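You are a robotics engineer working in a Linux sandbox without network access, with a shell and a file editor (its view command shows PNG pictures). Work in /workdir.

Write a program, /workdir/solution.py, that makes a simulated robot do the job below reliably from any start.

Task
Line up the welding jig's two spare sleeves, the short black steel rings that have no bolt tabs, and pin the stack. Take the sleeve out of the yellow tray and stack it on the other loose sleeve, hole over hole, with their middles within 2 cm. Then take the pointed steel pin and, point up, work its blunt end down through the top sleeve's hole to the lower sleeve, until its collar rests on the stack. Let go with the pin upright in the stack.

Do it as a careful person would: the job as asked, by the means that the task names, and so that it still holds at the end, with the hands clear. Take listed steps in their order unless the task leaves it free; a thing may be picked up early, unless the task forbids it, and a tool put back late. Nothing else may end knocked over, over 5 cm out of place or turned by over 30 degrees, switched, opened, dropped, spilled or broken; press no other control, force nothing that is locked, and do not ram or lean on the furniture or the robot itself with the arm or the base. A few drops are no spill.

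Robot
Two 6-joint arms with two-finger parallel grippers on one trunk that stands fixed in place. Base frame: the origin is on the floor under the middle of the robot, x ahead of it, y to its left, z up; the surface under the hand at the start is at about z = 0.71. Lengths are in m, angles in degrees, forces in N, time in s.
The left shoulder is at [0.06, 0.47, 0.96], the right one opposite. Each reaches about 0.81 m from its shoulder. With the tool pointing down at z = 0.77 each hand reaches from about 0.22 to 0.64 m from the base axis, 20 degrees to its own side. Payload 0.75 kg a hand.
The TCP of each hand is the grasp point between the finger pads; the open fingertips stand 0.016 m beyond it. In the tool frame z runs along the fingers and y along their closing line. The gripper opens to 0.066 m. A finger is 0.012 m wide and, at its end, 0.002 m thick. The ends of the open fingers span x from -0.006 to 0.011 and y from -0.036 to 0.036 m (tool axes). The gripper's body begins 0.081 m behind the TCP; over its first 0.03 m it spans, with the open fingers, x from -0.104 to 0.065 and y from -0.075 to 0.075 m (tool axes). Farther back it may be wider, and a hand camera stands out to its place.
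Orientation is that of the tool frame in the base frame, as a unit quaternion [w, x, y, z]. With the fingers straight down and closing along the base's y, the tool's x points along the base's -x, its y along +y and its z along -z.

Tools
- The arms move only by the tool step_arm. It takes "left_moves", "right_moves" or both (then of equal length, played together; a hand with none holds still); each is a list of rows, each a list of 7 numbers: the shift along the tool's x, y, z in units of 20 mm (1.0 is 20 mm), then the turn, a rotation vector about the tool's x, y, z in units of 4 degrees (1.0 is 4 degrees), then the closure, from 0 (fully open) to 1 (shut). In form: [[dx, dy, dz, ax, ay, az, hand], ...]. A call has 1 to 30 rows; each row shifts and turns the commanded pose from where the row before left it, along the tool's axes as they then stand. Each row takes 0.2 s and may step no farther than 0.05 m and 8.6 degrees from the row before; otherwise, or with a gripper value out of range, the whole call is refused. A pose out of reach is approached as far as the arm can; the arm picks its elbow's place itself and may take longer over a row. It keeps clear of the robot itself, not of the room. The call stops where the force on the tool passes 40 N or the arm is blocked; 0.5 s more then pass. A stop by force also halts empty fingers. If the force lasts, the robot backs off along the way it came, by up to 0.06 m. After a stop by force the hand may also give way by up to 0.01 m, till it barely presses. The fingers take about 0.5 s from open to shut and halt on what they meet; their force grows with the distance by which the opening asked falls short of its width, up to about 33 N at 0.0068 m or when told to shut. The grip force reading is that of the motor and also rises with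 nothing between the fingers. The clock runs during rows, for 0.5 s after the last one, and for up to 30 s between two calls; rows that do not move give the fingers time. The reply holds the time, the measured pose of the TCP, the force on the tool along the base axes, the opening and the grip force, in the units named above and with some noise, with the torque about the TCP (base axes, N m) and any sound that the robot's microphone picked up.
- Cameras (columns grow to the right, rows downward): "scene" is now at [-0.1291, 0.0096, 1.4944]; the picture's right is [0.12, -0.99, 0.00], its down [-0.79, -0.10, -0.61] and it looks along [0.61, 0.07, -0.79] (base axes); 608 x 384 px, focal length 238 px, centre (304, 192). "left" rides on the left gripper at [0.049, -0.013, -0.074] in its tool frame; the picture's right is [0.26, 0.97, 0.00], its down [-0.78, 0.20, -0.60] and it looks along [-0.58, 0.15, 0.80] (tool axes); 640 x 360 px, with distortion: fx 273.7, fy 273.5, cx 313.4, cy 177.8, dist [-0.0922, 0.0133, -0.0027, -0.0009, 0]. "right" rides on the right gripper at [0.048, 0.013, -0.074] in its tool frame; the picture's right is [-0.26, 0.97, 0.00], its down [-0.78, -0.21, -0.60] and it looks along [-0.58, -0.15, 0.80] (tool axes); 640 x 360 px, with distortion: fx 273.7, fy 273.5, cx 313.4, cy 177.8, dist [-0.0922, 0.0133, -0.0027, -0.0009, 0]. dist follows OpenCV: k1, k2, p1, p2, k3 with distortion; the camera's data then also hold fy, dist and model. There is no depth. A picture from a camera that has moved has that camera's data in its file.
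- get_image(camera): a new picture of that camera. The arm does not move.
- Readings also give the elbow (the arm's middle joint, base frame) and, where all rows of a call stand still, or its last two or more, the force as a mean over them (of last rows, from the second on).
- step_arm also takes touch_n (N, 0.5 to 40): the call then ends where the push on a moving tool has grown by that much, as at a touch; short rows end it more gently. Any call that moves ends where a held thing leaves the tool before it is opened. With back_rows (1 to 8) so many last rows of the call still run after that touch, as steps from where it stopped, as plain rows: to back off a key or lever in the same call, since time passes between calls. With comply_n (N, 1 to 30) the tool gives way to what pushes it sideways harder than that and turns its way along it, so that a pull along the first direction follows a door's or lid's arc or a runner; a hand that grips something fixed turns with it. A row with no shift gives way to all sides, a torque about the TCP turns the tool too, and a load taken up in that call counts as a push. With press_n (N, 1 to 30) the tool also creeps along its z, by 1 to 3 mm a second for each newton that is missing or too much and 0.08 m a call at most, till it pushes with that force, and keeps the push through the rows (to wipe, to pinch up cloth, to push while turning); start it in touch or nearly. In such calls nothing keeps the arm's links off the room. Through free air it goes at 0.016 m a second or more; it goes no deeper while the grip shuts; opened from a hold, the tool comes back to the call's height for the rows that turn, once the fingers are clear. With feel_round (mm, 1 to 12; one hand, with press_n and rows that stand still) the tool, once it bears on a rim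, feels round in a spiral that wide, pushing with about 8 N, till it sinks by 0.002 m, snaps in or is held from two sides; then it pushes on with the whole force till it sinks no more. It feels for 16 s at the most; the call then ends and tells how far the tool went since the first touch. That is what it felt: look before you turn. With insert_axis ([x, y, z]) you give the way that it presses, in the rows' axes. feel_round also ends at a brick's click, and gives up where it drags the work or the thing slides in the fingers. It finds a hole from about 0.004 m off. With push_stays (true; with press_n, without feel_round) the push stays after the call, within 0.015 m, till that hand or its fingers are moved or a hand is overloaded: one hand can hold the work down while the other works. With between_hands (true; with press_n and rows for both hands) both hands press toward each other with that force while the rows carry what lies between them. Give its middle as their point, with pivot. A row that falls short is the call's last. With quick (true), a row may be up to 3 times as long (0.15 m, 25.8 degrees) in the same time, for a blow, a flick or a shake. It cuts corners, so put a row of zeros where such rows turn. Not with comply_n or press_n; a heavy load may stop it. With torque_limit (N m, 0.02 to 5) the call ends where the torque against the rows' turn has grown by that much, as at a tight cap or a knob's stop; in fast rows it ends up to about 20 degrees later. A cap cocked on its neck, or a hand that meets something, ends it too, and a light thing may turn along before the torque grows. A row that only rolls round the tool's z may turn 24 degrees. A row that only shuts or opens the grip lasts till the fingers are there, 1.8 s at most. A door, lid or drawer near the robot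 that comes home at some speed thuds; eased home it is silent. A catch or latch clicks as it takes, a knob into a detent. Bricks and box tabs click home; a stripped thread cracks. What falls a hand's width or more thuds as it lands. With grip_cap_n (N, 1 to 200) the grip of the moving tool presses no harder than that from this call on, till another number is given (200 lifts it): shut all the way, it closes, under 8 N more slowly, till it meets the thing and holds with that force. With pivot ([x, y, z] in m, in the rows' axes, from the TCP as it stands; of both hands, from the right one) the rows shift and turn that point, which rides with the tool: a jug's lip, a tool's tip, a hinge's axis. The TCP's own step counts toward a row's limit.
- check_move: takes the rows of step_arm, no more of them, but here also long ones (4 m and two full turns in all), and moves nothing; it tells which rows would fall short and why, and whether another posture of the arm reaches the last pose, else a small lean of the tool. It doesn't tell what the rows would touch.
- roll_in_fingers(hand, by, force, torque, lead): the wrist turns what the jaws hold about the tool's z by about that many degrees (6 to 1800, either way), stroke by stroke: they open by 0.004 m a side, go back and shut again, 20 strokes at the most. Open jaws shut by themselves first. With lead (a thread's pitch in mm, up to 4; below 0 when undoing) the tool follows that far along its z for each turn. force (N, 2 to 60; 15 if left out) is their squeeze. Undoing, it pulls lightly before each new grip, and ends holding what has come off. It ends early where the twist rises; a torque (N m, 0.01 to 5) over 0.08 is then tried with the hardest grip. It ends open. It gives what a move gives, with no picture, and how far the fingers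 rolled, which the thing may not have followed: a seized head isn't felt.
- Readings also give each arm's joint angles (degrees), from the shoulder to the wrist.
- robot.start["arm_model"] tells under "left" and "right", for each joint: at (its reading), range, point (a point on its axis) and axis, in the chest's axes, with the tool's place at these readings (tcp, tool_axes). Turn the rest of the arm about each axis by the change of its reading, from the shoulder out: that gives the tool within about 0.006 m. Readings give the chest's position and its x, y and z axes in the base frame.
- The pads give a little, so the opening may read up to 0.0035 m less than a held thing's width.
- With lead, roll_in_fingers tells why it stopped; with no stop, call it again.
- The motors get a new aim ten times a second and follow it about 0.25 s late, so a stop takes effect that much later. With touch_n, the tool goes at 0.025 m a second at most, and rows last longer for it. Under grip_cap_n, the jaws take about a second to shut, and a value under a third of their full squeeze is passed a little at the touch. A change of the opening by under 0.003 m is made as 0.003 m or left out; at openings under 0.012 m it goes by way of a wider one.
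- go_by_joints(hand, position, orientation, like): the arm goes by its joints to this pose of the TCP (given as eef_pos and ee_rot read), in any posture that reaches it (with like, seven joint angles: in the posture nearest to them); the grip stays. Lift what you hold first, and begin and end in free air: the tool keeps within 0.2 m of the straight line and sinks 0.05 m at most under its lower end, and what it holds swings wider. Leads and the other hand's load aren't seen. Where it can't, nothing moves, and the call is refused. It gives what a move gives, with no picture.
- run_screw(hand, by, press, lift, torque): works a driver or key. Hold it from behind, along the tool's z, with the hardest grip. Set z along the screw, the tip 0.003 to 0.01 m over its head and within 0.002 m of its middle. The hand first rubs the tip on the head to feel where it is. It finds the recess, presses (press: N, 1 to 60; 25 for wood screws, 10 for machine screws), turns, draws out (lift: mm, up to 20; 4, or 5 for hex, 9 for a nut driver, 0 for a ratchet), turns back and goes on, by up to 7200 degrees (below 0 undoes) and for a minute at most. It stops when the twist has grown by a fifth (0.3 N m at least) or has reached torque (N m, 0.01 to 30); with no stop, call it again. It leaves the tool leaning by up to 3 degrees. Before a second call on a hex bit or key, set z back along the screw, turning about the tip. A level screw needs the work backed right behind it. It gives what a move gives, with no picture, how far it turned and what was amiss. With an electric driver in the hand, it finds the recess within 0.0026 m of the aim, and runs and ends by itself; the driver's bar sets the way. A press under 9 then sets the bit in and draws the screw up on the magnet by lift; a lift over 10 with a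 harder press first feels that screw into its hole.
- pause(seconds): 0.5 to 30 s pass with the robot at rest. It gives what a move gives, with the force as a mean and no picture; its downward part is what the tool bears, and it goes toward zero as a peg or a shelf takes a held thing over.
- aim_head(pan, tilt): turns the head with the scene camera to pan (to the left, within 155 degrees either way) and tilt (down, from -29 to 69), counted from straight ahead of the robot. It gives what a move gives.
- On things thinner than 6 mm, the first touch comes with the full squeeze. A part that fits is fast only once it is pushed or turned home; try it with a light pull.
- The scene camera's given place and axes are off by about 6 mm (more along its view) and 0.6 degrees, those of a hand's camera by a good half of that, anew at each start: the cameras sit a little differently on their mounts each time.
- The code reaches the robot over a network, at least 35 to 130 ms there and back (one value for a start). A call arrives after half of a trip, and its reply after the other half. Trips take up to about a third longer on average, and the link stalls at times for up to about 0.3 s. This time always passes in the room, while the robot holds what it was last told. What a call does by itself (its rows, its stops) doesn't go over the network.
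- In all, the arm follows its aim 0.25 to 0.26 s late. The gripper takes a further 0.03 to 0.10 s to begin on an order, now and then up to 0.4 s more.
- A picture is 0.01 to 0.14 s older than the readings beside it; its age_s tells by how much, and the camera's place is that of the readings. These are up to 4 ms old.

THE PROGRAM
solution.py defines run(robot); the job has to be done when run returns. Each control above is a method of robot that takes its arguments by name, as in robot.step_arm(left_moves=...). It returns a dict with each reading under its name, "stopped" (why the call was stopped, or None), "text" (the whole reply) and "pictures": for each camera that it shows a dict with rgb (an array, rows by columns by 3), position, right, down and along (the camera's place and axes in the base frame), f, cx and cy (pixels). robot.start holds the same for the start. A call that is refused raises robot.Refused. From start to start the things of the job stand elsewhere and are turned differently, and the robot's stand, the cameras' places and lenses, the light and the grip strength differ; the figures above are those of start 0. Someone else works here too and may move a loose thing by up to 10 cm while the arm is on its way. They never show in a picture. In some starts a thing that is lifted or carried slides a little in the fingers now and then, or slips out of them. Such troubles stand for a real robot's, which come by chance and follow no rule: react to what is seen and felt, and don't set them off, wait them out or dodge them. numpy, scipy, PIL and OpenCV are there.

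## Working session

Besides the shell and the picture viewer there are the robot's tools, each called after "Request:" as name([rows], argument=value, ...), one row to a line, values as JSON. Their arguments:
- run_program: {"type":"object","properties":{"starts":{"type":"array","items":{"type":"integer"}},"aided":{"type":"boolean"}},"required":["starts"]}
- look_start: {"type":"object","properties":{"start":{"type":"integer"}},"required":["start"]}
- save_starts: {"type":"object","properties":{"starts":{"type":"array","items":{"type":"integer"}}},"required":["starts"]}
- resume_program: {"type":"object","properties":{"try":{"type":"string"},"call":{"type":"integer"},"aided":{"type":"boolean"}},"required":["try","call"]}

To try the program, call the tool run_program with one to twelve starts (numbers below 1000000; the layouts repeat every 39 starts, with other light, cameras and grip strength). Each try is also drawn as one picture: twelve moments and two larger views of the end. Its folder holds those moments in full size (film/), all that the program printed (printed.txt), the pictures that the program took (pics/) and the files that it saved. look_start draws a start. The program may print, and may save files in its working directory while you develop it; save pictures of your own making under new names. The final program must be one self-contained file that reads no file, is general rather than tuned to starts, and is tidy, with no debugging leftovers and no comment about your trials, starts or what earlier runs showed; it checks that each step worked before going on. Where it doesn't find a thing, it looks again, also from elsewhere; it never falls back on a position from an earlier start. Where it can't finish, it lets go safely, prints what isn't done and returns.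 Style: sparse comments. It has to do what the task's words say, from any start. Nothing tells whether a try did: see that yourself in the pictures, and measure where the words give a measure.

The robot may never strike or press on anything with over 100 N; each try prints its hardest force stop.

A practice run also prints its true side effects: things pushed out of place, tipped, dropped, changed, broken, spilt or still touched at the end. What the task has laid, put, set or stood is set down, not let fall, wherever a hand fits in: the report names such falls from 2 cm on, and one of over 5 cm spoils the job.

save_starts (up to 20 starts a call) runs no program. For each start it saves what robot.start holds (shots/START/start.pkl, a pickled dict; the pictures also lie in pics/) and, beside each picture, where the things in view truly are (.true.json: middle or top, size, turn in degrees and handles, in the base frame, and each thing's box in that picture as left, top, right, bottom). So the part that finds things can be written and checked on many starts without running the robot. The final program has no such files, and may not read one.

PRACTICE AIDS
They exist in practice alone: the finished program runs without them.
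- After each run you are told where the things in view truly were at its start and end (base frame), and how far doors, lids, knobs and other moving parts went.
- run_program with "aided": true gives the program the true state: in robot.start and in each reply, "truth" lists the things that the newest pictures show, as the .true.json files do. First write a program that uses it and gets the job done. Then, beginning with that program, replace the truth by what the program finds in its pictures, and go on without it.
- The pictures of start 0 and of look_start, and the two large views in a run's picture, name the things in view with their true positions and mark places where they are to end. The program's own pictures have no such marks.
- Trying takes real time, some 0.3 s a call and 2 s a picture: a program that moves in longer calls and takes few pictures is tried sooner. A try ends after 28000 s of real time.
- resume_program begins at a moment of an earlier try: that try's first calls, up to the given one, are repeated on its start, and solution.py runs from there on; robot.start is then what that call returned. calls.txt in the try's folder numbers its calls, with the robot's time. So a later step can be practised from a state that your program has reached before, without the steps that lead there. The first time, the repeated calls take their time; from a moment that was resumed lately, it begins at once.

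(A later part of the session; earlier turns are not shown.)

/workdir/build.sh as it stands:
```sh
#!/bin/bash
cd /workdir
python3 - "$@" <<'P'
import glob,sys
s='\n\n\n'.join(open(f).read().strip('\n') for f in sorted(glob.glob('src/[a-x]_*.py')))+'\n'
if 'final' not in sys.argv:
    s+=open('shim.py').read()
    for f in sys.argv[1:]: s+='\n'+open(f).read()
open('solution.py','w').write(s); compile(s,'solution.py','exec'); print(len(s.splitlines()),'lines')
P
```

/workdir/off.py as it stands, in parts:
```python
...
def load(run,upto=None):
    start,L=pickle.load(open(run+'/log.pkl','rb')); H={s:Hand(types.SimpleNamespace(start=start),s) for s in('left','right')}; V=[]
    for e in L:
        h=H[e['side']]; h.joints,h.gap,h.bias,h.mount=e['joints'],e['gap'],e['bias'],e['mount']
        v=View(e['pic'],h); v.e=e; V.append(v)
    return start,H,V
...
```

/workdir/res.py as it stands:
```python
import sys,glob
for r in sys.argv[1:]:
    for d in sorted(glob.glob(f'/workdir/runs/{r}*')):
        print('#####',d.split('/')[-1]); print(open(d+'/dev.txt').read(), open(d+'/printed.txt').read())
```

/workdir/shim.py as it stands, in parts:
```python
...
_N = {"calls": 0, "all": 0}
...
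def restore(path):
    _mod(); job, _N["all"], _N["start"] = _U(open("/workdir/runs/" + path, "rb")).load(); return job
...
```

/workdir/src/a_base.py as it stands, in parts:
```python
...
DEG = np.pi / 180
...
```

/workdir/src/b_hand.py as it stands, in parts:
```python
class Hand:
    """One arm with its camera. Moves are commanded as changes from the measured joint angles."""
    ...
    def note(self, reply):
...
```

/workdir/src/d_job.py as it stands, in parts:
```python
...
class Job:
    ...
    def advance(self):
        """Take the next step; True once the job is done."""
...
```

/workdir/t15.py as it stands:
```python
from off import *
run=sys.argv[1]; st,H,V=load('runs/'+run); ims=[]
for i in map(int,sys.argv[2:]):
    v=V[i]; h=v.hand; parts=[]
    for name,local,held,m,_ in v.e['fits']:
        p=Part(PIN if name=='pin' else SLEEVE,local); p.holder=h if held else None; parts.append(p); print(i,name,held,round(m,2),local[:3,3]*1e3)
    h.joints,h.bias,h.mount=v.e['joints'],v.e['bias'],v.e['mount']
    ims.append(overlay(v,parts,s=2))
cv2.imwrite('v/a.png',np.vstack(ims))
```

Request:
run_program(starts=[0,2,4,5,6,7,8,9,10,19,30,36], aided=true)

```text
start 0: the program ran to its end; ended at 149 s after 136 calls; force stops 0; side effects: pin is still touched; picture: runs/021_start0/film.png
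truly, at the start (base frame, m): spare bush middle [0.33, 0.23, 0.729], turned -90.0 degrees; spare bush middle [0.345, -0.086, 0.725], turned -35.0 degrees; locating pin middle [0.53, 0.18, 0.75], turned -90.0 degrees; pin tray middle [0.35, 0.23, 0.727], turned -90.0 degrees; shim middle [0.5, -0.215, 0.711], turned -65.0 degrees; gusset bracket middle [0.65, 0.2, 0.728], turned -78.0 degrees; shim middle [0.61, -0.275, 0.712], turned -125.0 degrees; front right hand clamp middle [0.773, -0.068, 1.195], turned to -0.0 degrees (shut 0.0, open 75.0)
truly, at the end (base frame, m): spare bush middle [0.345, -0.086, 0.755], turned -153.0 degrees; spare bush middle [0.345, -0.086, 0.725], turned -35.0 degrees; locating pin middle [0.344, -0.082, 0.9], turned -104.0 degrees; shim middle [0.5, -0.215, 0.711], turned -65.0 degrees; pin tray middle [0.35, 0.23, 0.727], turned -90.0 degrees; shim middle [0.61, -0.275, 0.712], turned -125.0 degrees
truly, parts that move: front right hand clamp turns from 0 (shut) to 75 (open) degrees: -0 at the start, -0 to -0 on the way, -0 at the end
the held part is not where it was in the fingers
the pin's collar did not come to rest on the stack
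no posture of the arm reaches the part
no posture of the arm reaches the part
no posture of the arm reaches the part
no posture of the arm reaches the part
no posture of the arm reaches the part
no posture of the arm reaches the part

start 2: the program ran to its end; ended at 165 s after 176 calls; force stops 0; side effects: none; picture: runs/021_start2/film.png
truly, at the start (base frame, m): spare bush middle [0.23, 0.18, 0.729], turned -90.0 degrees; spare bush middle [0.312, -0.146, 0.725], turned -78.0 degrees; locating pin middle [0.43, 0.13, 0.75], turned -90.0 degrees; shim middle [0.4, -0.265, 0.711], turned -65.0 degrees; pin tray middle [0.25, 0.18, 0.727], turned -90.0 degrees; shim middle [0.51, -0.325, 0.712], turned -125.0 degrees; gusset bracket middle [0.55, 0.15, 0.728], turned -78.0 degrees; front right hand clamp middle [0.673, -0.119, 1.195], turned to -0.0 degrees (shut 0.0, open 75.0)
truly, at the end (base frame, m): spare bush middle [0.312, -0.147, 0.755], turned -23.0 degrees; spare bush middle [0.312, -0.146, 0.725], turned -78.0 degrees; locating pin middle [0.312, -0.147, 0.78], turned -84.0 degrees; shim middle [0.4, -0.265, 0.711], turned -65.0 degrees; pin tray middle [0.25, 0.18, 0.727], turned -90.0 degrees; shim middle [0.51, -0.325, 0.712], turned -125.0 degrees; gusset bracket middle [0.55, 0.15, 0.728], turned -78.0 degrees
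truly, parts that move: front right hand clamp turns from 0 (shut) to 75 (open) degrees: -0 at the start, -0 to -0 on the way, -0 at the end

start 4: the program ran to its end; ended at 183 s after 163 calls; force stops 0; side effects: none; picture: runs/021_start4/film.png
truly, at the start (base frame, m): spare bush middle [0.28, 0.18, 0.729], turned -90.0 degrees; spare bush middle [0.294, -0.003, 0.725], turned -58.0 degrees; locating pin middle [0.48, 0.13, 0.75], turned -90.0 degrees; pin tray middle [0.3, 0.18, 0.727], turned -90.0 degrees; shim middle [0.45, -0.265, 0.711], turned -65.0 degrees; gusset bracket middle [0.6, 0.15, 0.728], turned -78.0 degrees; gusset bracket middle [0.5, 0.69, 0.758], turned -90.0 degrees; shim middle [0.56, -0.325, 0.712], turned -125.0 degrees
truly, at the end (base frame, m): spare bush middle [0.294, -0.003, 0.755], turned -154.0 degrees; spare bush middle [0.294, -0.003, 0.725], turned -58.0 degrees; locating pin middle [0.295, -0.003, 0.78], turned -104.0 degrees; pin tray middle [0.3, 0.18, 0.727], turned -90.0 degrees; shim middle [0.45, -0.265, 0.711], turned -65.0 degrees; shim middle [0.56, -0.325, 0.712], turned -125.0 degrees; gusset bracket middle [0.6, 0.15, 0.728], turned -78.0 degrees

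start 5: the program ran to its end; ended at 192 s after 172 calls; force stops 0; side effects: none; picture: runs/021_start5/film.png
truly, at the start (base frame, m): spare bush middle [0.28, 0.23, 0.729], turned -90.0 degrees; spare bush middle [0.423, -0.058, 0.725], turned -35.0 degrees; locating pin middle [0.48, 0.18, 0.75], turned -90.0 degrees; pin tray middle [0.3, 0.23, 0.727], turned -90.0 degrees; gusset bracket middle [0.6, 0.2, 0.728], turned -78.0 degrees; shim middle [0.45, -0.215, 0.711], turned -65.0 degrees; shim middle [0.56, -0.275, 0.712], turned -125.0 degrees
truly, at the end (base frame, m): spare bush middle [0.424, -0.059, 0.755], turned -52.0 degrees; spare bush middle [0.423, -0.058, 0.725], turned -35.0 degrees; locating pin middle [0.424, -0.059, 0.78], turned -92.0 degrees; shim middle [0.45, -0.215, 0.711], turned -65.0 degrees; pin tray middle [0.3, 0.23, 0.727], turned -90.0 degrees; shim middle [0.56, -0.275, 0.712], turned -125.0 degrees; gusset bracket middle [0.6, 0.2, 0.728], turned -78.0 degrees

start 6: the program ran to its end; ended at 43 s after 26 calls; force stops 0; side effects: none; picture: runs/021_start6/film.png
truly, at the start (base frame, m): spare bush middle [0.33, 0.13, 0.729], turned -90.0 degrees; spare bush middle [0.46, -0.107, 0.725], turned 0.0 degrees; locating pin middle [0.53, 0.08, 0.75], turned -90.0 degrees; pin tray middle [0.35, 0.13, 0.727], turned -90.0 degrees; shim middle [0.5, -0.315, 0.711], turned -65.0 degrees; gusset bracket middle [0.65, 0.1, 0.728], turned -78.0 degrees; shim middle [0.61, -0.375, 0.712], turned -125.0 degrees; front right hand clamp middle [0.773, -0.169, 1.195], turned to -0.0 degrees (shut 0.0, open 75.0)
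truly, at the end (base frame, m): spare bush middle [0.33, 0.13, 0.729], turned -90.0 degrees; spare bush middle [0.46, -0.107, 0.725], turned 0.0 degrees; locating pin middle [0.53, 0.08, 0.75], turned -90.0 degrees; pin tray middle [0.35, 0.13, 0.727], turned -90.0 degrees; shim middle [0.5, -0.315, 0.711], turned -65.0 degrees; shim middle [0.61, -0.375, 0.712], turned -125.0 degrees
truly, parts that move: front right hand clamp turns from 0 (shut) to 75 (open) degrees: -0 at the start, -0 to -0 on the way, -0 at the end
no posture of the arm reaches the part
no posture of the arm reaches the part
no posture of the arm reaches the part
no posture of the arm reaches the part
no posture of the arm reaches the part
no posture of the arm reaches the part
no posture of the arm reaches the part
no posture of the arm reaches the part
no posture of the arm reaches the part

start 7: the program ran to its end; ended at 185 s after 168 calls; force stops 0; side effects: none; picture: runs/021_start7/film.png
truly, at the start (base frame, m): spare bush middle [0.33, 0.23, 0.729], turned -90.0 degrees; spare bush middle [0.481, -0.022, 0.725], turned -132.0 degrees; locating pin middle [0.53, 0.18, 0.75], turned -90.0 degrees; pin tray middle [0.35, 0.23, 0.727], turned -90.0 degrees; gusset bracket middle [0.65, 0.2, 0.728], turned -78.0 degrees; shim middle [0.5, -0.215, 0.711], turned -65.0 degrees
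truly, at the end (base frame, m): spare bush middle [0.481, -0.022, 0.755], turned -140.0 degrees; spare bush middle [0.481, -0.022, 0.725], turned -132.0 degrees; locating pin middle [0.482, -0.022, 0.78], turned -90.0 degrees; shim middle [0.5, -0.215, 0.711], turned -65.0 degrees; pin tray middle [0.35, 0.23, 0.727], turned -90.0 degrees; gusset bracket middle [0.65, 0.2, 0.728], turned -78.0 degrees; shim middle [0.61, -0.275, 0.712], turned -125.0 degrees

start 8: the program ran to its end; ended at 160 s after 156 calls; force stops 0; side effects: none; picture: runs/021_start8/film.png
truly, at the start (base frame, m): spare bush middle [0.28, 0.18, 0.729], turned -90.0 degrees; spare bush middle [0.295, -0.057, 0.725], turned -23.0 degrees; locating pin middle [0.48, 0.13, 0.75], turned -90.0 degrees; pin tray middle [0.3, 0.18, 0.727], turned -90.0 degrees; shim middle [0.45, -0.265, 0.711], turned -65.0 degrees; gusset bracket middle [0.6, 0.15, 0.728], turned -78.0 degrees; shim middle [0.56, -0.325, 0.712], turned -125.0 degrees
truly, at the end (base frame, m): spare bush middle [0.295, -0.058, 0.755], turned -53.0 degrees; spare bush middle [0.295, -0.057, 0.725], turned -23.0 degrees; locating pin middle [0.295, -0.058, 0.78], turned -107.0 degrees; pin tray middle [0.3, 0.18, 0.727], turned -90.0 degrees; shim middle [0.45, -0.265, 0.711], turned -65.0 degrees; shim middle [0.56, -0.325, 0.712], turned -125.0 degrees; gusset bracket middle [0.6, 0.15, 0.728], turned -78.0 degrees

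start 9: the program ran to its end; ended at 172 s after 170 calls; force stops 0; side effects: none; picture: runs/021_start9/film.png
truly, at the start (base frame, m): spare bush middle [0.38, 0.28, 0.729], turned -90.0 degrees; spare bush middle [0.432, -0.01, 0.725], turned 140.0 degrees; locating pin middle [0.58, 0.23, 0.75], turned -90.0 degrees; pin tray middle [0.4, 0.28, 0.727], turned -90.0 degrees; shim middle [0.55, -0.165, 0.711], turned -65.0 degrees; gusset bracket middle [0.7, 0.25, 0.728], turned -78.0 degrees
truly, at the end (base frame, m): spare bush middle [0.432, -0.01, 0.755], turned -55.0 degrees; spare bush middle [0.432, -0.01, 0.725], turned 140.0 degrees; locating pin middle [0.432, -0.01, 0.78], turned -96.0 degrees; shim middle [0.55, -0.165, 0.711], turned -65.0 degrees; pin tray middle [0.4, 0.28, 0.727], turned -90.0 degrees; shim middle [0.66, -0.225, 0.712], turned -125.0 degrees; gusset bracket middle [0.7, 0.25, 0.728], turned -78.0 degrees

start 10: the program ran to its end; ended at 162 s after 191 calls; force stops 0; side effects: none; picture: runs/021_start10/film.png
truly, at the start (base frame, m): spare bush middle [0.23, 0.18, 0.729], turned -90.0 degrees; spare bush middle [0.333, -0.088, 0.725], turned 24.0 degrees; locating pin middle [0.43, 0.13, 0.75], turned -90.0 degrees; shim middle [0.4, -0.265, 0.711], turned -65.0 degrees; pin tray middle [0.25, 0.18, 0.727], turned -90.0 degrees; shim middle [0.51, -0.325, 0.712], turned -125.0 degrees; gusset bracket middle [0.55, 0.15, 0.728], turned -78.0 degrees; front right hand clamp middle [0.673, -0.119, 1.195], turned to -0.0 degrees (shut 0.0, open 75.0)
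truly, at the end (base frame, m): spare bush middle [0.333, -0.088, 0.755], turned -19.0 degrees; spare bush middle [0.333, -0.088, 0.725], turned 24.0 degrees; locating pin middle [0.333, -0.089, 0.78], turned -109.0 degrees; shim middle [0.4, -0.265, 0.711], turned -65.0 degrees; pin tray middle [0.25, 0.18, 0.727], turned -90.0 degrees; shim middle [0.51, -0.325, 0.712], turned -125.0 degrees; gusset bracket middle [0.55, 0.15, 0.728], turned -78.0 degrees; front right hand clamp middle [0.673, -0.119, 1.195], turned to -0.0 degrees (shut 0.0, open 75.0)
truly, parts that move: front right hand clamp turns from 0 (shut) to 75 (open) degrees: -0 at the start, -0 to -0 on the way, -0 at the end

start 19: the program ran to its end; ended at 143 s after 181 calls; force stops 1, the hardest at 40 N; side effects: none; picture: runs/021_start19/film.png
truly, at the start (base frame, m): spare bush middle [0.23, 0.18, 0.729], turned -90.0 degrees; spare bush middle [0.344, -0.161, 0.725], turned -139.0 degrees; locating pin middle [0.43, 0.13, 0.75], turned -90.0 degrees; pin tray middle [0.25, 0.18, 0.727], turned -90.0 degrees; shim middle [0.4, -0.265, 0.711], turned -65.0 degrees; gusset bracket middle [0.55, 0.15, 0.728], turned -78.0 degrees; shim middle [0.51, -0.325, 0.712], turned -125.0 degrees; front right hand clamp middle [0.673, -0.119, 1.195], turned to -0.0 degrees (shut 0.0, open 75.0)
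truly, at the end (base frame, m): spare bush middle [0.23, 0.18, 0.729], turned -90.0 degrees; spare bush middle [0.344, -0.161, 0.725], turned -139.0 degrees; locating pin middle [0.43, 0.131, 0.75], turned -86.0 degrees; pin tray middle [0.25, 0.18, 0.727], turned -90.0 degrees; shim middle [0.4, -0.265, 0.711], turned -65.0 degrees; shim middle [0.51, -0.325, 0.712], turned -125.0 degrees; gusset bracket middle [0.55, 0.15, 0.728], turned -78.0 degrees
truly, parts that move: front right hand clamp turns from 0 (shut) to 75 (open) degrees: -0 at the start, -0 to -0 on the way, -0 at the end
a part is not where it was
the left arm was stopped: stopped in row 10 (left hand): the force on the tool passed its limit at 40 N (the readings are from after the stop); the commanded pose is now the measured one
row 9 steps farther than a row can; nothing moved
row 1 steps farther than a row can; nothing moved
row 1 steps farther than a row can; nothing moved
row 1 steps farther than a row can; nothing moved
row 1 steps farther than a row can; nothing moved
row 1 steps farther than a row can; nothing moved

start 30: the program ran to its end; ended at 191 s after 171 calls; force stops 0; side effects: none; picture: runs/021_start30/film.png
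truly, at the start (base frame, m): spare bush middle [0.38, 0.08, 0.729], turned -90.0 degrees; spare bush middle [0.364, -0.138, 0.725], turned 109.0 degrees; locating pin middle [0.58, 0.03, 0.75], turned -90.0 degrees; pin tray middle [0.4, 0.08, 0.727], turned -90.0 degrees; shim middle [0.55, -0.365, 0.711], turned -65.0 degrees; gusset bracket middle [0.7, 0.05, 0.728], turned -78.0 degrees
truly, at the end (base frame, m): spare bush middle [0.364, -0.138, 0.755], turned -64.0 degrees; spare bush middle [0.364, -0.138, 0.725], turned 109.0 degrees; locating pin middle [0.364, -0.139, 0.78], turned -112.0 degrees; pin tray middle [0.4, 0.08, 0.727], turned -90.0 degrees; shim middle [0.55, -0.365, 0.711], turned -65.0 degrees

start 36: the program ran to its end; ended at 172 s after 157 calls; force stops 0; side effects: none; picture: runs/021_start36/film.png
truly, at the start (base frame, m): spare bush middle [0.38, 0.28, 0.729], turned -90.0 degrees; spare bush middle [0.507, -0.038, 0.725], turned 158.0 degrees; locating pin middle [0.58, 0.23, 0.75], turned -90.0 degrees; shim middle [0.55, -0.165, 0.711], turned -65.0 degrees; pin tray middle [0.4, 0.28, 0.727], turned -90.0 degrees; shim middle [0.66, -0.225, 0.712], turned -125.0 degrees
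truly, at the end (base frame, m): spare bush middle [0.507, -0.038, 0.755], turned -66.0 degrees; spare bush middle [0.507, -0.038, 0.725], turned 158.0 degrees; locating pin middle [0.507, -0.038, 0.78], turned -84.0 degrees; shim middle [0.55, -0.165, 0.711], turned -65.0 degrees; shim middle [0.66, -0.225, 0.712], turned -125.0 degrees; pin tray middle [0.4, 0.28, 0.727], turned -90.0 degrees; gusset bracket middle [0.7, 0.25, 0.728], turned -78.0 degrees; front right hand clamp middle [0.823, -0.019, 1.195], turned to -0.0 degrees (shut 0.0, open 75.0)
truly, parts that move: front right hand clamp turns from 0 (shut) to 75 (open) degrees: -0 at the start, -0 to -0 on the way, -0 at the end
```

```bash
cd /workdir; python3 res.py 021_start0 021_start19 | cut -c1-220 | uniq | head -120
```

```text
##### 021_start0
== advance, call 1
cal True [ 0.   -0.11 -0.03 -1.22  3.11  0.33]
survey [('pin', [524.0, 184.0, 711.0], 0.92), ('upper', [322.0, 232.0, 714.0], 0.96), ('lower', [340.0, -84.0, 713.0], 0.99), ('?', [523.0, 104.0, 711.0], 0.9), ('?', [524.0, 184.0, 711.0], 0.84), ('?', [526.0, -274.0, 7
== advance, call 25
plan 18.0 [  7.72 -63.15]
  v12 upper [320.6 231.1 715.6] m 0.93 
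  v13 upper [320.7 231.6 714.9] m 0.92 
    move 2 [ 0.69 -0.71  0.19 -0.09 -0.44  0.17]
  v14 upper [320.6 231.8 714.7] m 0.82 
    move 0 [ 0.51 -0.49 -0.04 -0.09 -0.44  0.17]
    grip 0 0.0396
    lift 8
  v15 held [11.1  0.2 29.2] ax [15.4 -0.1] m 0.94 gap 0.0396
plan 15.4 [-63.15]
  v16 held [11.1  0.2 29.2] ax [15.4 -0.1] m 0.98 gap 0.0396
  v16 lower [338.6 -83.8 713. ] m 1.00 rel [-53.92 -22.05  21.15]
  v17 held [11.1  0.2 29.2] ax [15.4 -0.1] m 0.99 gap 0.0396
  v17 lower [339.5 -83.9 713. ] m 1.00 rel [ 0.22 -0.76 17.15]
    move 1 [ 0.9  -0.11 -0.25  0.12 -0.24  0.06]
  v18 held [11.1  0.2 29.2] ax [15.4 -0.1] m 0.99 gap 0.0396
  v18 lower [339.8 -83.6 712.9] m 1.00 rel [-1.24 -0.16  7.28]
    sink 15 [-0.91  0.69  0.62  0.11  0.14 -0.06] lag 0.85 0.27
    grip 0.066 0.0655
  v19 upper [340.3 -83.5 743.1] m 1.00 
  v19 lower [339.9 -84.  712.9] m 1.00 
== advance, call 76
plan 18.0 [-41.67 -63.15]
  v20 pin [522.7 184.3 712.7] m 0.99 
  v21 pin [522.4 184.4 712.2] m 0.99 
    move 4 [ 0.    0.85 -0.15  0.1   0.12  0.03]
  v22 pin [522.5 184.5 711.6] m 0.92 
    move 0 [ 0.04  0.92 -0.73  0.1   0.12  0.03]
    grip 0 0.0166
    lift 13
  ! track_held the held part is not where it was in the fingers view 23 call 107
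  ! take the held part is not where it was in the fingers view 23 call 107
  ! advance the held part is not where it was in the fingers view 23 call 107
    lift 8
== advance, call 115
plan 17.1 [-63.15]
  v24 held [21.   0.7 67.6] ax [12.8 -0.7] m 0.92 gap 0.0170
  v24 upper [339.1 -83.4 743.8] m 1.00 rel [-40.66   4.06  10.03]
  v25 held [21.7  0.4 69.8] ax [12.7 -0.5] m 0.94 gap 0.0170
  v25 upper [340.2 -83.7 743.8] m 0.99 rel [-4.9  -1.82 14.67]
    move 2 [-0.12 -0.09  0.08  0.04 -0.38 -0.02]
  v26 held [21.7  0.5 69.8] ax [12.7 -0.5] m 0.91 gap 0.0170
  v26 upper [340.  -84.  743.7] m 0.99 rel [0.25 0.42 7.01]
    sink 5 [ 1.58 -2.41  8.01 -0.9  -0.35 -0.15] lag -0.74 -0.63
    sink 5 [  0.88   0.13 -17.31  -0.23  -0.3   -0.13] lag 0.53 -0.63
  ! advance the pin's collar did not come to rest on the stack view 26 call 135
== advance, call 135
  ! plan no posture of the arm reaches the part view 26 call 135
  ! advance no posture of the arm reaches the part view 26 call 135
== advance, call 135
  ! plan no posture of the arm reaches the part view 26 call 135
  ! advance no posture of the arm reaches the part view 26 call 135
== advance, call 135
  ! plan no posture of the arm reaches the part view 26 call 135
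  ! advance no posture of the arm reaches the part view 26 call 135
== advance, call 135
  ! plan no posture of the arm reaches the part view 26 call 135
  ! advance no posture of the arm reaches the part view 26 call 135
== advance, call 135
  ! plan no posture of the arm reaches the part view 26 call 135
  ! advance no posture of the arm reaches the part view 26 call 135
== advance, call 135
  ! plan no posture of the arm reaches the part view 26 call 135
  ! advance no posture of the arm reaches the part view 26 call 135
 the held part is not where it was in the fingers
the pin's collar did not come to rest on the stack
no posture of the arm reaches the part

##### 021_start19
== advance, call 1
cal True [ 0.   -0.03 -0.02 -0.55  0.34 -1.69]
survey [('pin', [431.0, 132.0, 708.0], 0.89), ('upper', [230.0, 181.0, 711.0], 0.91), ('lower', [346.0, -158.0, 708.0], 1.0), ('?', [431.0, 52.0, 709.0], 0.83), ('?', [431.0, 131.0, 708.0], 0.72)]
== advance, call 25
plan 38.0 [-119.44  -55.53]
  v12 upper [230.7 183.  712.4] m 0.85 
  v13 upper [230.4 183.3 711.7] m 0.66 
    move 2 [ 0.97 -0.16  0.65 -0.27 -0.18 -0.26]
  ! track a part is not where it was view 14 call 39
  ! take a part is not where it was view 14 call 39
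  ! advance a part is not where it was view 14 call 39
    lift 12
== advance, call 51
search [('pin', [431.0, 132.0, 708.0]), ('upper', [230.0, 182.0, 712.0]), ('lower', [346.0, -158.0, 708.0])]
== advance, call 68
plan 38.0 [-129.34  -55.53]
  v17 upper [230.  182.8 713.7] m 0.97 
    move 9 [   5.82 -169.25  -76.72  -42.85   51.68   -6.1 ]
  v18 upper [229.6 185.3 715.3] m 0.78 
    move 9 [-291.24   58.83  -70.21  -64.33   34.46  160.41]
  v19 upper [229.6 185.3 715.3] m -1.00 
  ! move the left arm was stopped: stopped in row 10 (left hand): the force on the tool passed its limit at 40 N (the readings are from after the stop); the commanded pose is now the measured one view 19 call 106
  ! take the left arm was stopped: stopped in row 10 (left hand): the force on the tool passed its limit at 40 N (the readings are from after the stop); the commanded pose is now the measured one view 19 call 106
  ! advance the left arm was stopped: stopped in row 10 (left hand): the force on the tool passed its limit at 40 N (the readings are from after the stop); the commanded pose is now the measured one view 19 call 106
    lift 11
== advance, call 117
plan 38.0 [-129.19  -55.53]
== advance, call 130
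plan 38.0 [-129.19  -55.53]
== advance, call 140
plan 38.0 [-129.19  -55.53]
== advance, call 150
plan 38.0 [-129.19  -55.53]
== advance, call 160
plan 38.0 [-129.19  -55.53]
== advance, call 170
plan 38.0 [-129.19  -55.53]
 a part is not where it was
the left arm was stopped: stopped in row 10 (left hand): the force on the tool passed its limit at 40 N (the readings are from after the stop); the commanded pose is now the measured one
row 9 steps farther than a row can; nothing moved
row 1 steps farther than a row can; nothing moved
```

View /workdir/runs/021_start19/film.png

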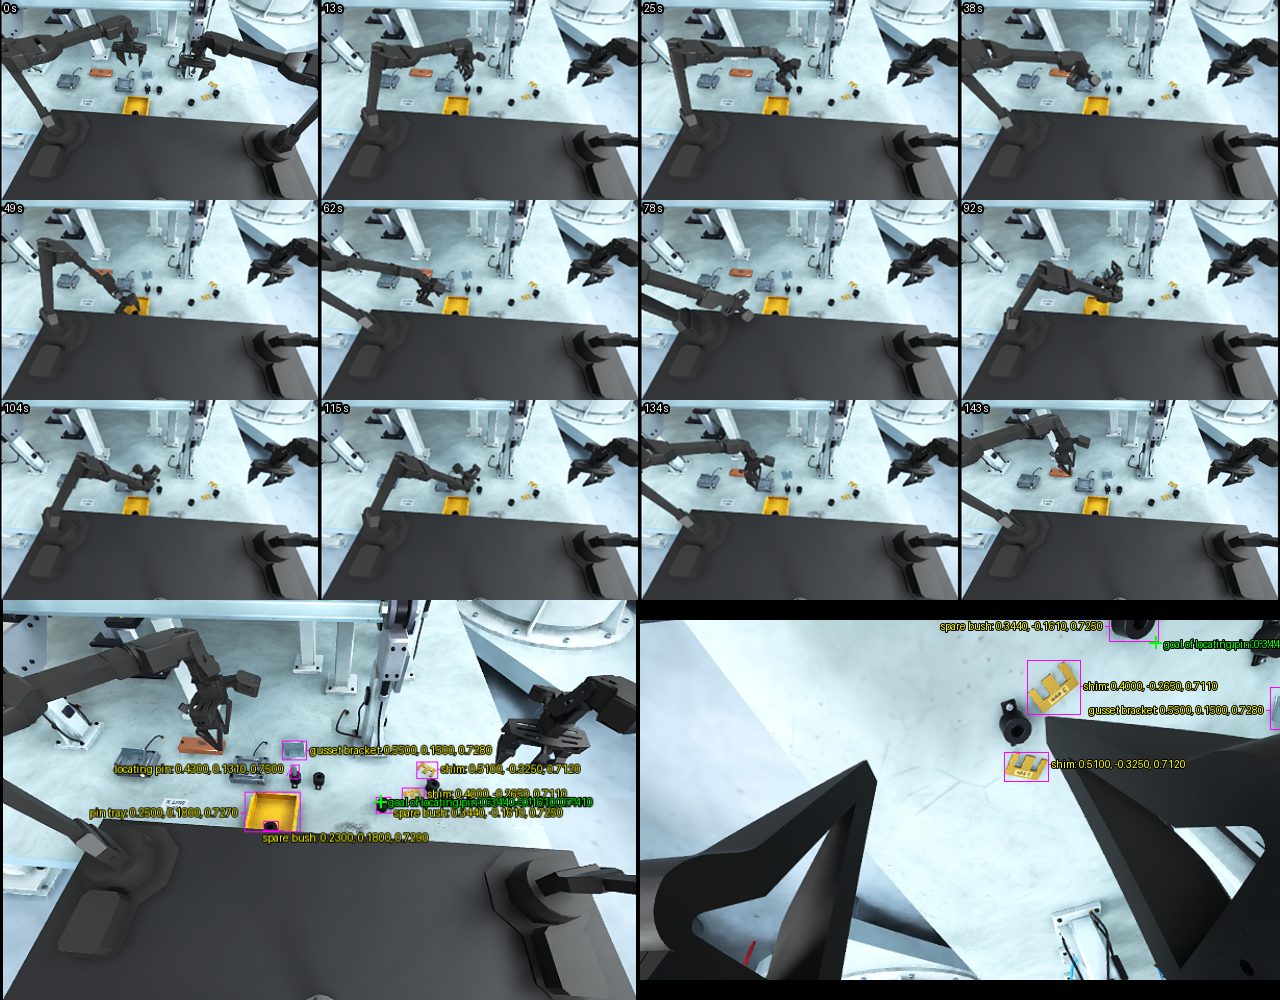

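```bash
cd /workdir; cat > t12.py <<'E'
import pickle,sys,numpy as np
np.set_printoptions(suppress=True,linewidth=220,precision=2,formatter={'float':lambda x:'%6.1f'%x})
M=[m for m in pickle.load(open('runs/'+sys.argv[1]+'/mov.pkl','rb')) if m[0]==(sys.argv[4] if len(sys.argv)>4 else 'left')]
a,b=int(sys.argv[2]),int(sys.argv[3])
for p,m in zip(M,M[1:]):
    if a<=m[6]<=b: print(m[6],'%2d'%m[3],'q',np.degrees(m[2]),'off',np.degrees(m[1]-m[2]), '%.4f'%m[5])
E
python3 t12.py 021_start19 15 18 | head -34; python3 t15.py 021_start19 14; cp v/a.png v/b.png;  python3 t15.py 021_start0 23 ; python3 - <<'E'
import cv2,numpy as np
cv2.imwrite('/workdir/v/a.png',np.vstack([cv2.imread('/workdir/v/b.png'),cv2.imread('/workdir/v/a.png')]))
E
```

```text
15  3 q [  37.8   32.0  132.1   78.3   38.0 -152.2] off [  -0.1   -0.7    0.2    0.1    0.0   -0.1] 0.0661
15  2 q [  37.7   31.9  132.1   78.3   38.0 -152.3] off [  -0.0   -0.9    0.4    0.0    0.1    0.2] 0.0661
15  2 q [  37.7   31.6  132.4   78.8   38.0 -152.3] off [  -0.1   -1.1    0.4   -0.5    0.3    0.5] 0.0661
15  2 q [  37.7   31.2  132.5   78.8   38.0 -152.4] off [  -0.1   -1.1    0.5   -0.6    0.4    0.8] 0.0661
15  2 q [  37.8   30.8  132.8   78.5   38.0 -152.0] off [  -0.2   -1.1    0.5   -0.4    0.5    0.8] 0.0661
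15  2 q [  37.5   30.4  132.9   78.2   38.5 -151.4] off [  -0.1   -1.2    0.6   -0.1    0.1    0.6] 0.0661
15  2 q [  37.5   29.3  133.4   77.9   38.5 -150.8] off [  -0.1   -1.1    0.5    0.0    0.2    0.4] 0.0661
15  2 q [  37.6   28.3  133.9   77.9   38.5 -150.2] off [  -0.2   -1.0    0.4   -0.2    0.3    0.5] 0.0661
15  2 q [  37.5   27.2  134.3   77.9   38.6 -149.6] off [  -0.2   -1.0    0.4   -0.3    0.4    0.5] 0.0661
15  2 q [  37.5   26.2  134.8   77.8   38.6 -149.1] off [  -0.3   -1.1    0.3   -0.5    0.5    0.8] 0.0661
15  2 q [  37.4   25.2  135.0   77.2   39.1 -147.9] off [  -0.2   -1.1    0.5   -0.1    0.1    0.4] 0.0661
15  2 q [  37.3   24.0  135.4   77.1   39.1 -147.1] off [  -0.1   -1.0    0.4   -0.4    0.1    0.5] 0.0661
15  2 q [  37.3   23.0  135.9   76.9   39.3 -146.7] off [  -0.2   -1.1    0.4   -0.4    0.3    0.5] 0.0661
15  8 q [  36.0   -0.9  139.7   19.4   37.8  -81.1] off [  -0.2   -0.9    0.1   -1.1    0.3    1.1] 0.0661
16 10 q [  59.0    6.0  129.4   -0.6   44.6    3.0] off [   0.1    0.8   -0.4    0.1    0.4   -0.2] 0.0661
17 17 q [  55.5    7.4  129.2    5.4   45.6  -14.4] off [ -25.7   16.5   -1.9   47.2    4.7 -125.6] 0.0661
18 17 q [  62.4  -11.6  158.6  -52.7   42.9  -19.4] off [ -54.0   56.6  -32.4  159.6    7.0 -250.8] 0.0661
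18 27 q [  62.4  -11.8  158.8  -52.8   42.9  -19.6] off [ -60.5   81.8  -44.7  164.2  -26.6 -251.2] 0.0661
18 26 q [  62.4  -11.9  158.8  -52.8   42.9  -19.6] off [ -67.2  107.0  -57.0  168.6  -60.5 -251.7] 0.0661
18 24 q [  62.4  -11.9  158.8  -52.7   42.9  -19.6] off [ -73.9  132.4  -69.2  173.0  -94.4 -252.2] 0.0661
18 21 q [  62.6  -11.9  158.8  -53.2   42.9  -19.4] off [ -80.8  157.6  -81.4  177.8 -128.3 -252.9] 0.0661
18 17 q [  62.5   -8.3  157.6  -50.9   41.7  -21.0] off [ -87.5  179.3  -92.5  179.9 -161.0 -251.7] 0.0661
18 13 q [  62.4   -8.3  157.6  -50.9   41.6  -21.0] off [ -93.6  201.0 -104.8  184.9 -191.8 -254.0] 0.0661
18 14 q [  62.6   -8.0  157.3  -50.4   41.7  -21.2] off [ -99.9  222.3 -116.9  189.6 -222.7 -256.0] 0.0661
18 15 q [  62.6   -7.9  157.1  -49.9   41.8  -21.8] off [-106.1  243.7 -129.0  194.3 -253.4 -257.9] 0.0661
14 sleeve False 0.58 [230.01 183.16 711.53]
23 pin True 0.4 [21.68  0.59 57.06]
23 pin True 0.41 [23.81  0.5  46.26]
23 pin True 0.43 [24.08  0.32 43.69]
```

View /workdir/v/a.png

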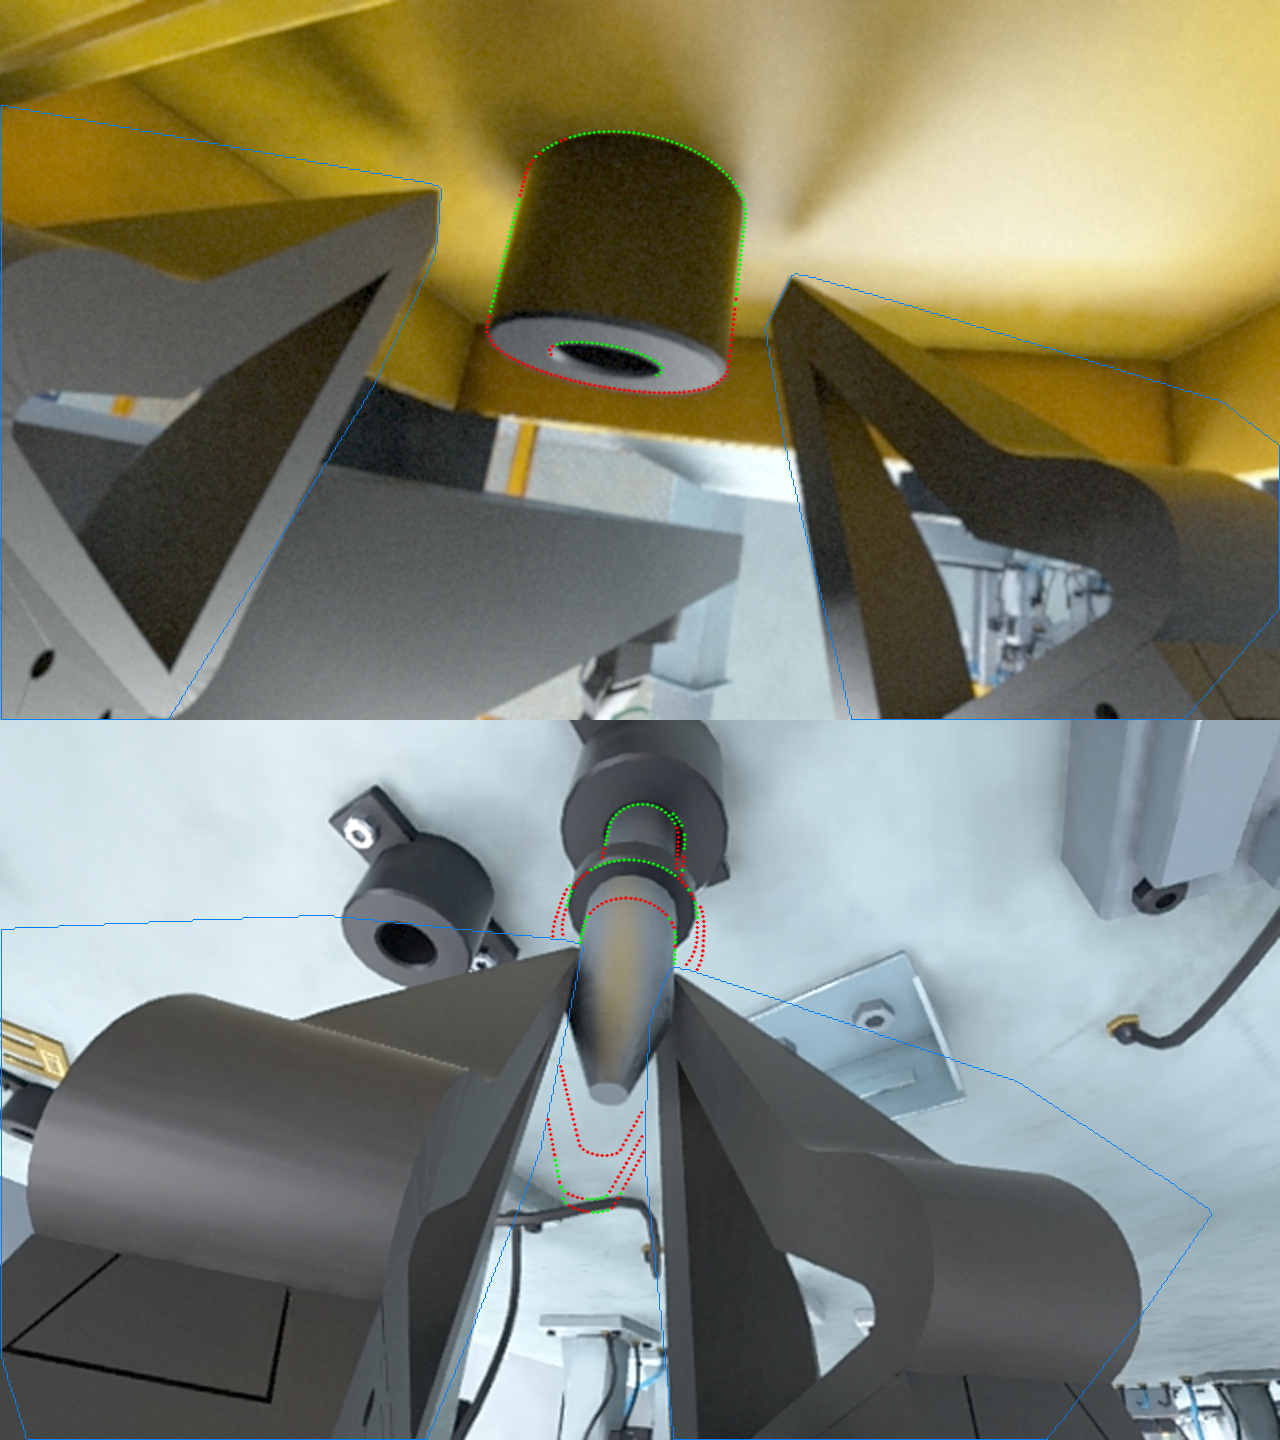

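```bash
cd /workdir; for d in runs/021_*; do echo $d $(grep held $d/dev.txt | grep -v '!' | awk '{printf "%s ", $0}' | python3 -c "
import sys,re
print(' | '.join('%s,%s'%(m[2],m[3]) for m in re.findall(r'held \[ *(\S+) +(\S+) +([\d.]+) *\] ax \[ *(\S+)',sys.stdin.read())))"); done
cat > exp6.py <<'E'
def experiment(robot):
    job = restore("021_start19/ck_68.pkl")
    hand = job.hand
    f = Hand.send
    def send(self, path):
        f(self, path)
        print(len(path), np.degrees(self.command - self.joints))
        if np.abs(self.command - self.joints).max() > 5 * DEG:
            print(_N["last"]["text"]); print(np.degrees(np.array(path)))
            self.note(robot.step_arm(left_moves=[[0]*7]*3)); print(np.degrees(self.joints))
            self.note(robot.step_arm(left_moves=[[0,0,-.5,0,0,0,0]]*2)); print(np.degrees(self.joints)); print(_N["last"]["text"][:300])
            raise SystemError
    Hand.send = send
    job.advance()
E
./build.sh exp6.py
```

```text
runs/021_start0 29.2,15.4 | 29.2,15.4 | 29.2,15.4 | 29.2,15.4 | 67.6,12.8 | 69.8,12.7 | 69.8,12.7
runs/021_start10 23.8,18.3 | 28.8,19.2 | 28.8,19.2 | 28.8,19.2 | 54.1,14. | 54.1,14.2 | 54.,13.9 | 54.,14.
runs/021_start19
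runs/021_start2 22.7,29.5 | 22.7,29.5 | 22.7,29.5 | 22.7,29.5 | 50.6,26.7 | 50.6,26.8 | 50.6,26.7 | 50.5,26.7
runs/021_start30 22.5,33.8 | 22.5,33.8 | 22.5,33.8 | 23.1,33.7 | 51.5,29.2 | 51.7,29.3 | 51.8,29.2 | 51.7,29.1
runs/021_start36 21.8,35. | 21.3,34.2 | 21.3,34.2 | 21.8,33.8 | 49.4,31.2 | 49.,31.2 | 49.,31.2 | 49.,31.1
runs/021_start4 23.6,17.8 | 23.6,17.8 | 23.6,17.8 | 24.2,17.5 | 54.5,14.7 | 54.6,14.9 | 54.4,14.6 | 54.5,14.6
runs/021_start5 25.,23.7 | 24.5,22.9 | 24.5,22.9 | 24.5,22.9 | 53.8,19.7 | 53.7,19.6 | 53.8,19.6 | 53.8,19.5
runs/021_start6
runs/021_start7 23.2,25.5 | 23.2,25.5 | 23.2,25.5 | 23.2,25.5 | 62.2,21.6 | 64.2,21.7 | 64.2,21.7 | 64.2,21.6
runs/021_start8 24.5,17.8 | 24.1,17.3 | 24.1,17.3 | 24.1,17.3 | 53.3,14.6 | 57.,14.3 | 57.2,14.2 | 56.7,14.2
runs/021_start9 24.,17.5 | 24.,17.5 | 24.,17.5 | 24.6,17.2 | 54.9,15.5 | 54.9,15.6 | 54.9,15.5 | 54.9,15.5
1019 lines
```

Request:
resume_program(try="021_start19", call=68)

```text
start 19: the program ran to its end; ended at 70 s after 15 calls; force stops 0; side effects: none; picture: runs/022_start19/film.png
truly, at the start (base frame, m): spare bush middle [0.23, 0.18, 0.729], turned -90.0 degrees; spare bush middle [0.344, -0.161, 0.725], turned -139.0 degrees; locating pin middle [0.43, 0.13, 0.75], turned -90.0 degrees; pin tray middle [0.25, 0.18, 0.727], turned -90.0 degrees; shim middle [0.4, -0.265, 0.711], turned -65.0 degrees; gusset bracket middle [0.55, 0.15, 0.728], turned -78.0 degrees; shim middle [0.51, -0.325, 0.712], turned -125.0 degrees; front right hand clamp middle [0.673, -0.119, 1.195], turned to -0.0 degrees (shut 0.0, open 75.0)
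truly, at the end (base frame, m): spare bush middle [0.23, 0.18, 0.729], turned -90.0 degrees; spare bush middle [0.344, -0.161, 0.725], turned -139.0 degrees; locating pin middle [0.43, 0.13, 0.75], turned -90.0 degrees; pin tray middle [0.25, 0.18, 0.727], turned -90.0 degrees; shim middle [0.4, -0.265, 0.711], turned -65.0 degrees; shim middle [0.51, -0.325, 0.712], turned -125.0 degrees; gusset bracket middle [0.55, 0.15, 0.728], turned -78.0 degrees
truly, parts that move: front right hand clamp turns from 0 (shut) to 75 (open) degrees: -0 at the start, -0 to -0 on the way, -0 at the end
 [3.3, 57.6]
[[  56.95    7.65  128.85    3.03   45.67   -7.07]
 [  54.86    8.47  128.73    6.57   46.32  -16.86]
 [  52.77    9.29  128.6    10.12   46.96  -26.65]
 [  50.68   10.11  128.48   13.67   47.61  -36.44]
 [  48.59   10.93  128.36   17.22   48.25  -46.24]
 [  46.51   11.75  128.23   20.77   48.9   -56.03]
 [  44.42   12.57  128.11   24.32   49.54  -65.82]
 [  42.33   13.39  127.98   27.87   50.19  -75.61]
 [  40.24   14.21  127.86   31.41   50.83  -85.4 ]
 [  38.15   15.03  127.74   34.96   51.48  -95.2 ]
 [  36.06   15.85  127.61   38.51   52.12 -104.99]
 [  33.98   16.67  127.49   42.06   52.77 -114.78]
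 [  31.89   17.49  127.37   45.61   53.41 -124.57]
 [  29.8    18.31  127.24   49.16   54.06 -134.36]
 [  29.8    21.14  127.31   50.9    52.2  -137.19]
 [  29.8    23.98  127.39   52.63   50.34 -140.02]
 [  29.8    23.98  127.39   52.63   50.34 -140.02]]
[ 55.59   7.3  129.21   5.42  45.52 -14.3 ]
[ 55.27   6.31 128.28   5.26  49.29 -14.32]
time: 69.8
left_eef_pos: [0.2153, 0.2213, 0.8422]
left_ee_rot: [-0.043, 0.544, 0.838, -0.02]
left_ft_force: [-1.7, 0.3, -11.2]
left_wrist_torque: [-0.39, -0.23, 0.11]
left_grip_width: 0.0661
left_finger_force: 0.1
left_joint angles: [55.3, 6.4, 0.0, 128.2, 5.3, 49.4, -14.3]
left_elbow: [0.1129, 0.39
Traceback (most recent call last):
  File "solution.py", line 1000, in run
    globals().get("experiment", _run)(_N["robot"])
    ~~~~~~~~~~~~~~~~~~~~~~~~~~~~~~~~~^^^^^^^^^^^^^
  File "solution.py", line 1019, in experiment
    job.advance()
    ~~~~~~~~~~~^^
  File "<string>", line 6, in g
  File "solution.py", line 931, in advance
    self.stack()
    ~~~~~~~~~~^^
  File "solution.py", line 887, in stack
    self.take(upper, SLEEVE_GRIP, leaning(headings[0], lean))
    ~~~~~~~~~^^^^^^^^^^^^^^^^^^^^^^^^^^^^^^^^^^^^^^^^^^^^^^^^
  File "<string>", line 6, in g
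  File "solution.py", line 823, in take
    self.travel(backed(pad_at(part.at(height), axes), 0.07))
    ~~~~~~~~~~~^^^^^^^^^^^^^^^^^^^^^^^^^^^^^^^^^^^^^^^^^^^^^
  File "<string>", line 6, in g
  File "solution.py", line 815, in travel
    hand.go(poses[1], goal, pace=0.02 if self.held else 0.03)
    ~~~~~~~^^^^^^^^^^^^^^^^^^^^^^^^^^^^^^^^^^^^^^^^^^^^^^^^^^
  File "solution.py", line 448, in go
    self.play(self.route(poses), pace)
    ~~~~~~~~~^^^^^^^^^^^^^^^^^^^^^^^^^
  File "solution.py", line 437, in play
    self.send(path[1:] + path[-1:])
    ~~~~~~~~~^^^^^^^^^^^^^^^^^^^^^^
  File "solution.py", line 1017, in send
    raise SystemError
SystemError
```

```bash
cd /workdir; head -32 runs/022_start19/printed.txt | cut -c1-600; grep -n "check_move\|step_arm" runs/022_start19/calls.txt | tail -18
```

```text
17 [ -25.84   16.67   -1.84   47.31    4.81 -125.82]
time: 67.7
left_eef_pos: [0.2166, 0.2172, 0.8331]
left_ee_rot: [-0.028, 0.544, 0.838, -0.024]
left_ft_force: [-6.4, 7.4, 0.6]
left_wrist_torque: [-0.31, -0.36, -0.01]
left_grip_width: 0.0661
left_finger_force: 0.1
left_joint angles: [55.6, 7.3, 0.0, 129.3, 5.4, 45.5, -14.3]
left_elbow: [0.1152, 0.39, 1.25]
left hand out of reach, approached as far as the arm can: row 3 (row 3: the arm would meet the robot's body; short by 0.003 m and 6.0 degrees)
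right_eef_pos: [0.2977, -0.4001, 1.0057]
right_ee_rot: [0.008, -0.002, 1.0, 0.009]
right_ft_force: [1.8, -0.2, -1.5]
right_wrist_torque: [0.07, -0.06, -0.02]
right_grip_width: 0.0661
right_finger_force: 0.0
right_joint angles: [15.8, -20.8, 0.0, 121.6, 0.7, 78.1, 15.4]
right_elbow: [0.0109, -0.4839, 1.2618]
left joints allow a turn about the tool's z of: [0.0, -130.0]
chest position: [-0.0001, -0.0001, 0.96]
chest axes: [[1.0, 0.0, 0.0], [0.0, 1.0, 0.0], [0.0, 0.0, 1.0]]
head pan, tilt: [3.3, 57.6]
[[  56.95    7.65  128.85    3.03   45.67   -7.07]
 [  54.86    8.47  128.73    6.57   46.32  -16.86]
 [  52.77    9.29  128.6    10.12   46.96  -26.65]
 [  50.68   10.11  128.48   13.67   47.61  -36.44]
 [  48.59   10.93  128.36   17.22   48.25  -46.24]
 [  46.51   11.75  128.23   20.77   48.9   -56.03]
 [  44.42   12.57  128.11   24.32   49.54  -65.82]
 [  42.33   13.39  127.98   27.87   50.19  -75.61]
 [  40.24   14.21  127.86   31.41   50.83  -85.4 ]
65:65 62.2 s check_move
66:66 62.3 s check_move
67:67 64.9 s step_arm
69:69 65.7 s check_move
70:70 65.7 s check_move
71:71 65.8 s check_move
72:72 65.9 s check_move
73:73 66.0 s check_move
74:74 66.0 s check_move
75:75 66.1 s check_move
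76:76 66.2 s check_move
77:77 66.2 s check_move
78:78 66.3 s check_move
79:79 66.4 s check_move
80:80 66.5 s check_move
81:81 67.7 s step_arm
82:82 68.8 s step_arm
83:83 69.8 s step_arm
```

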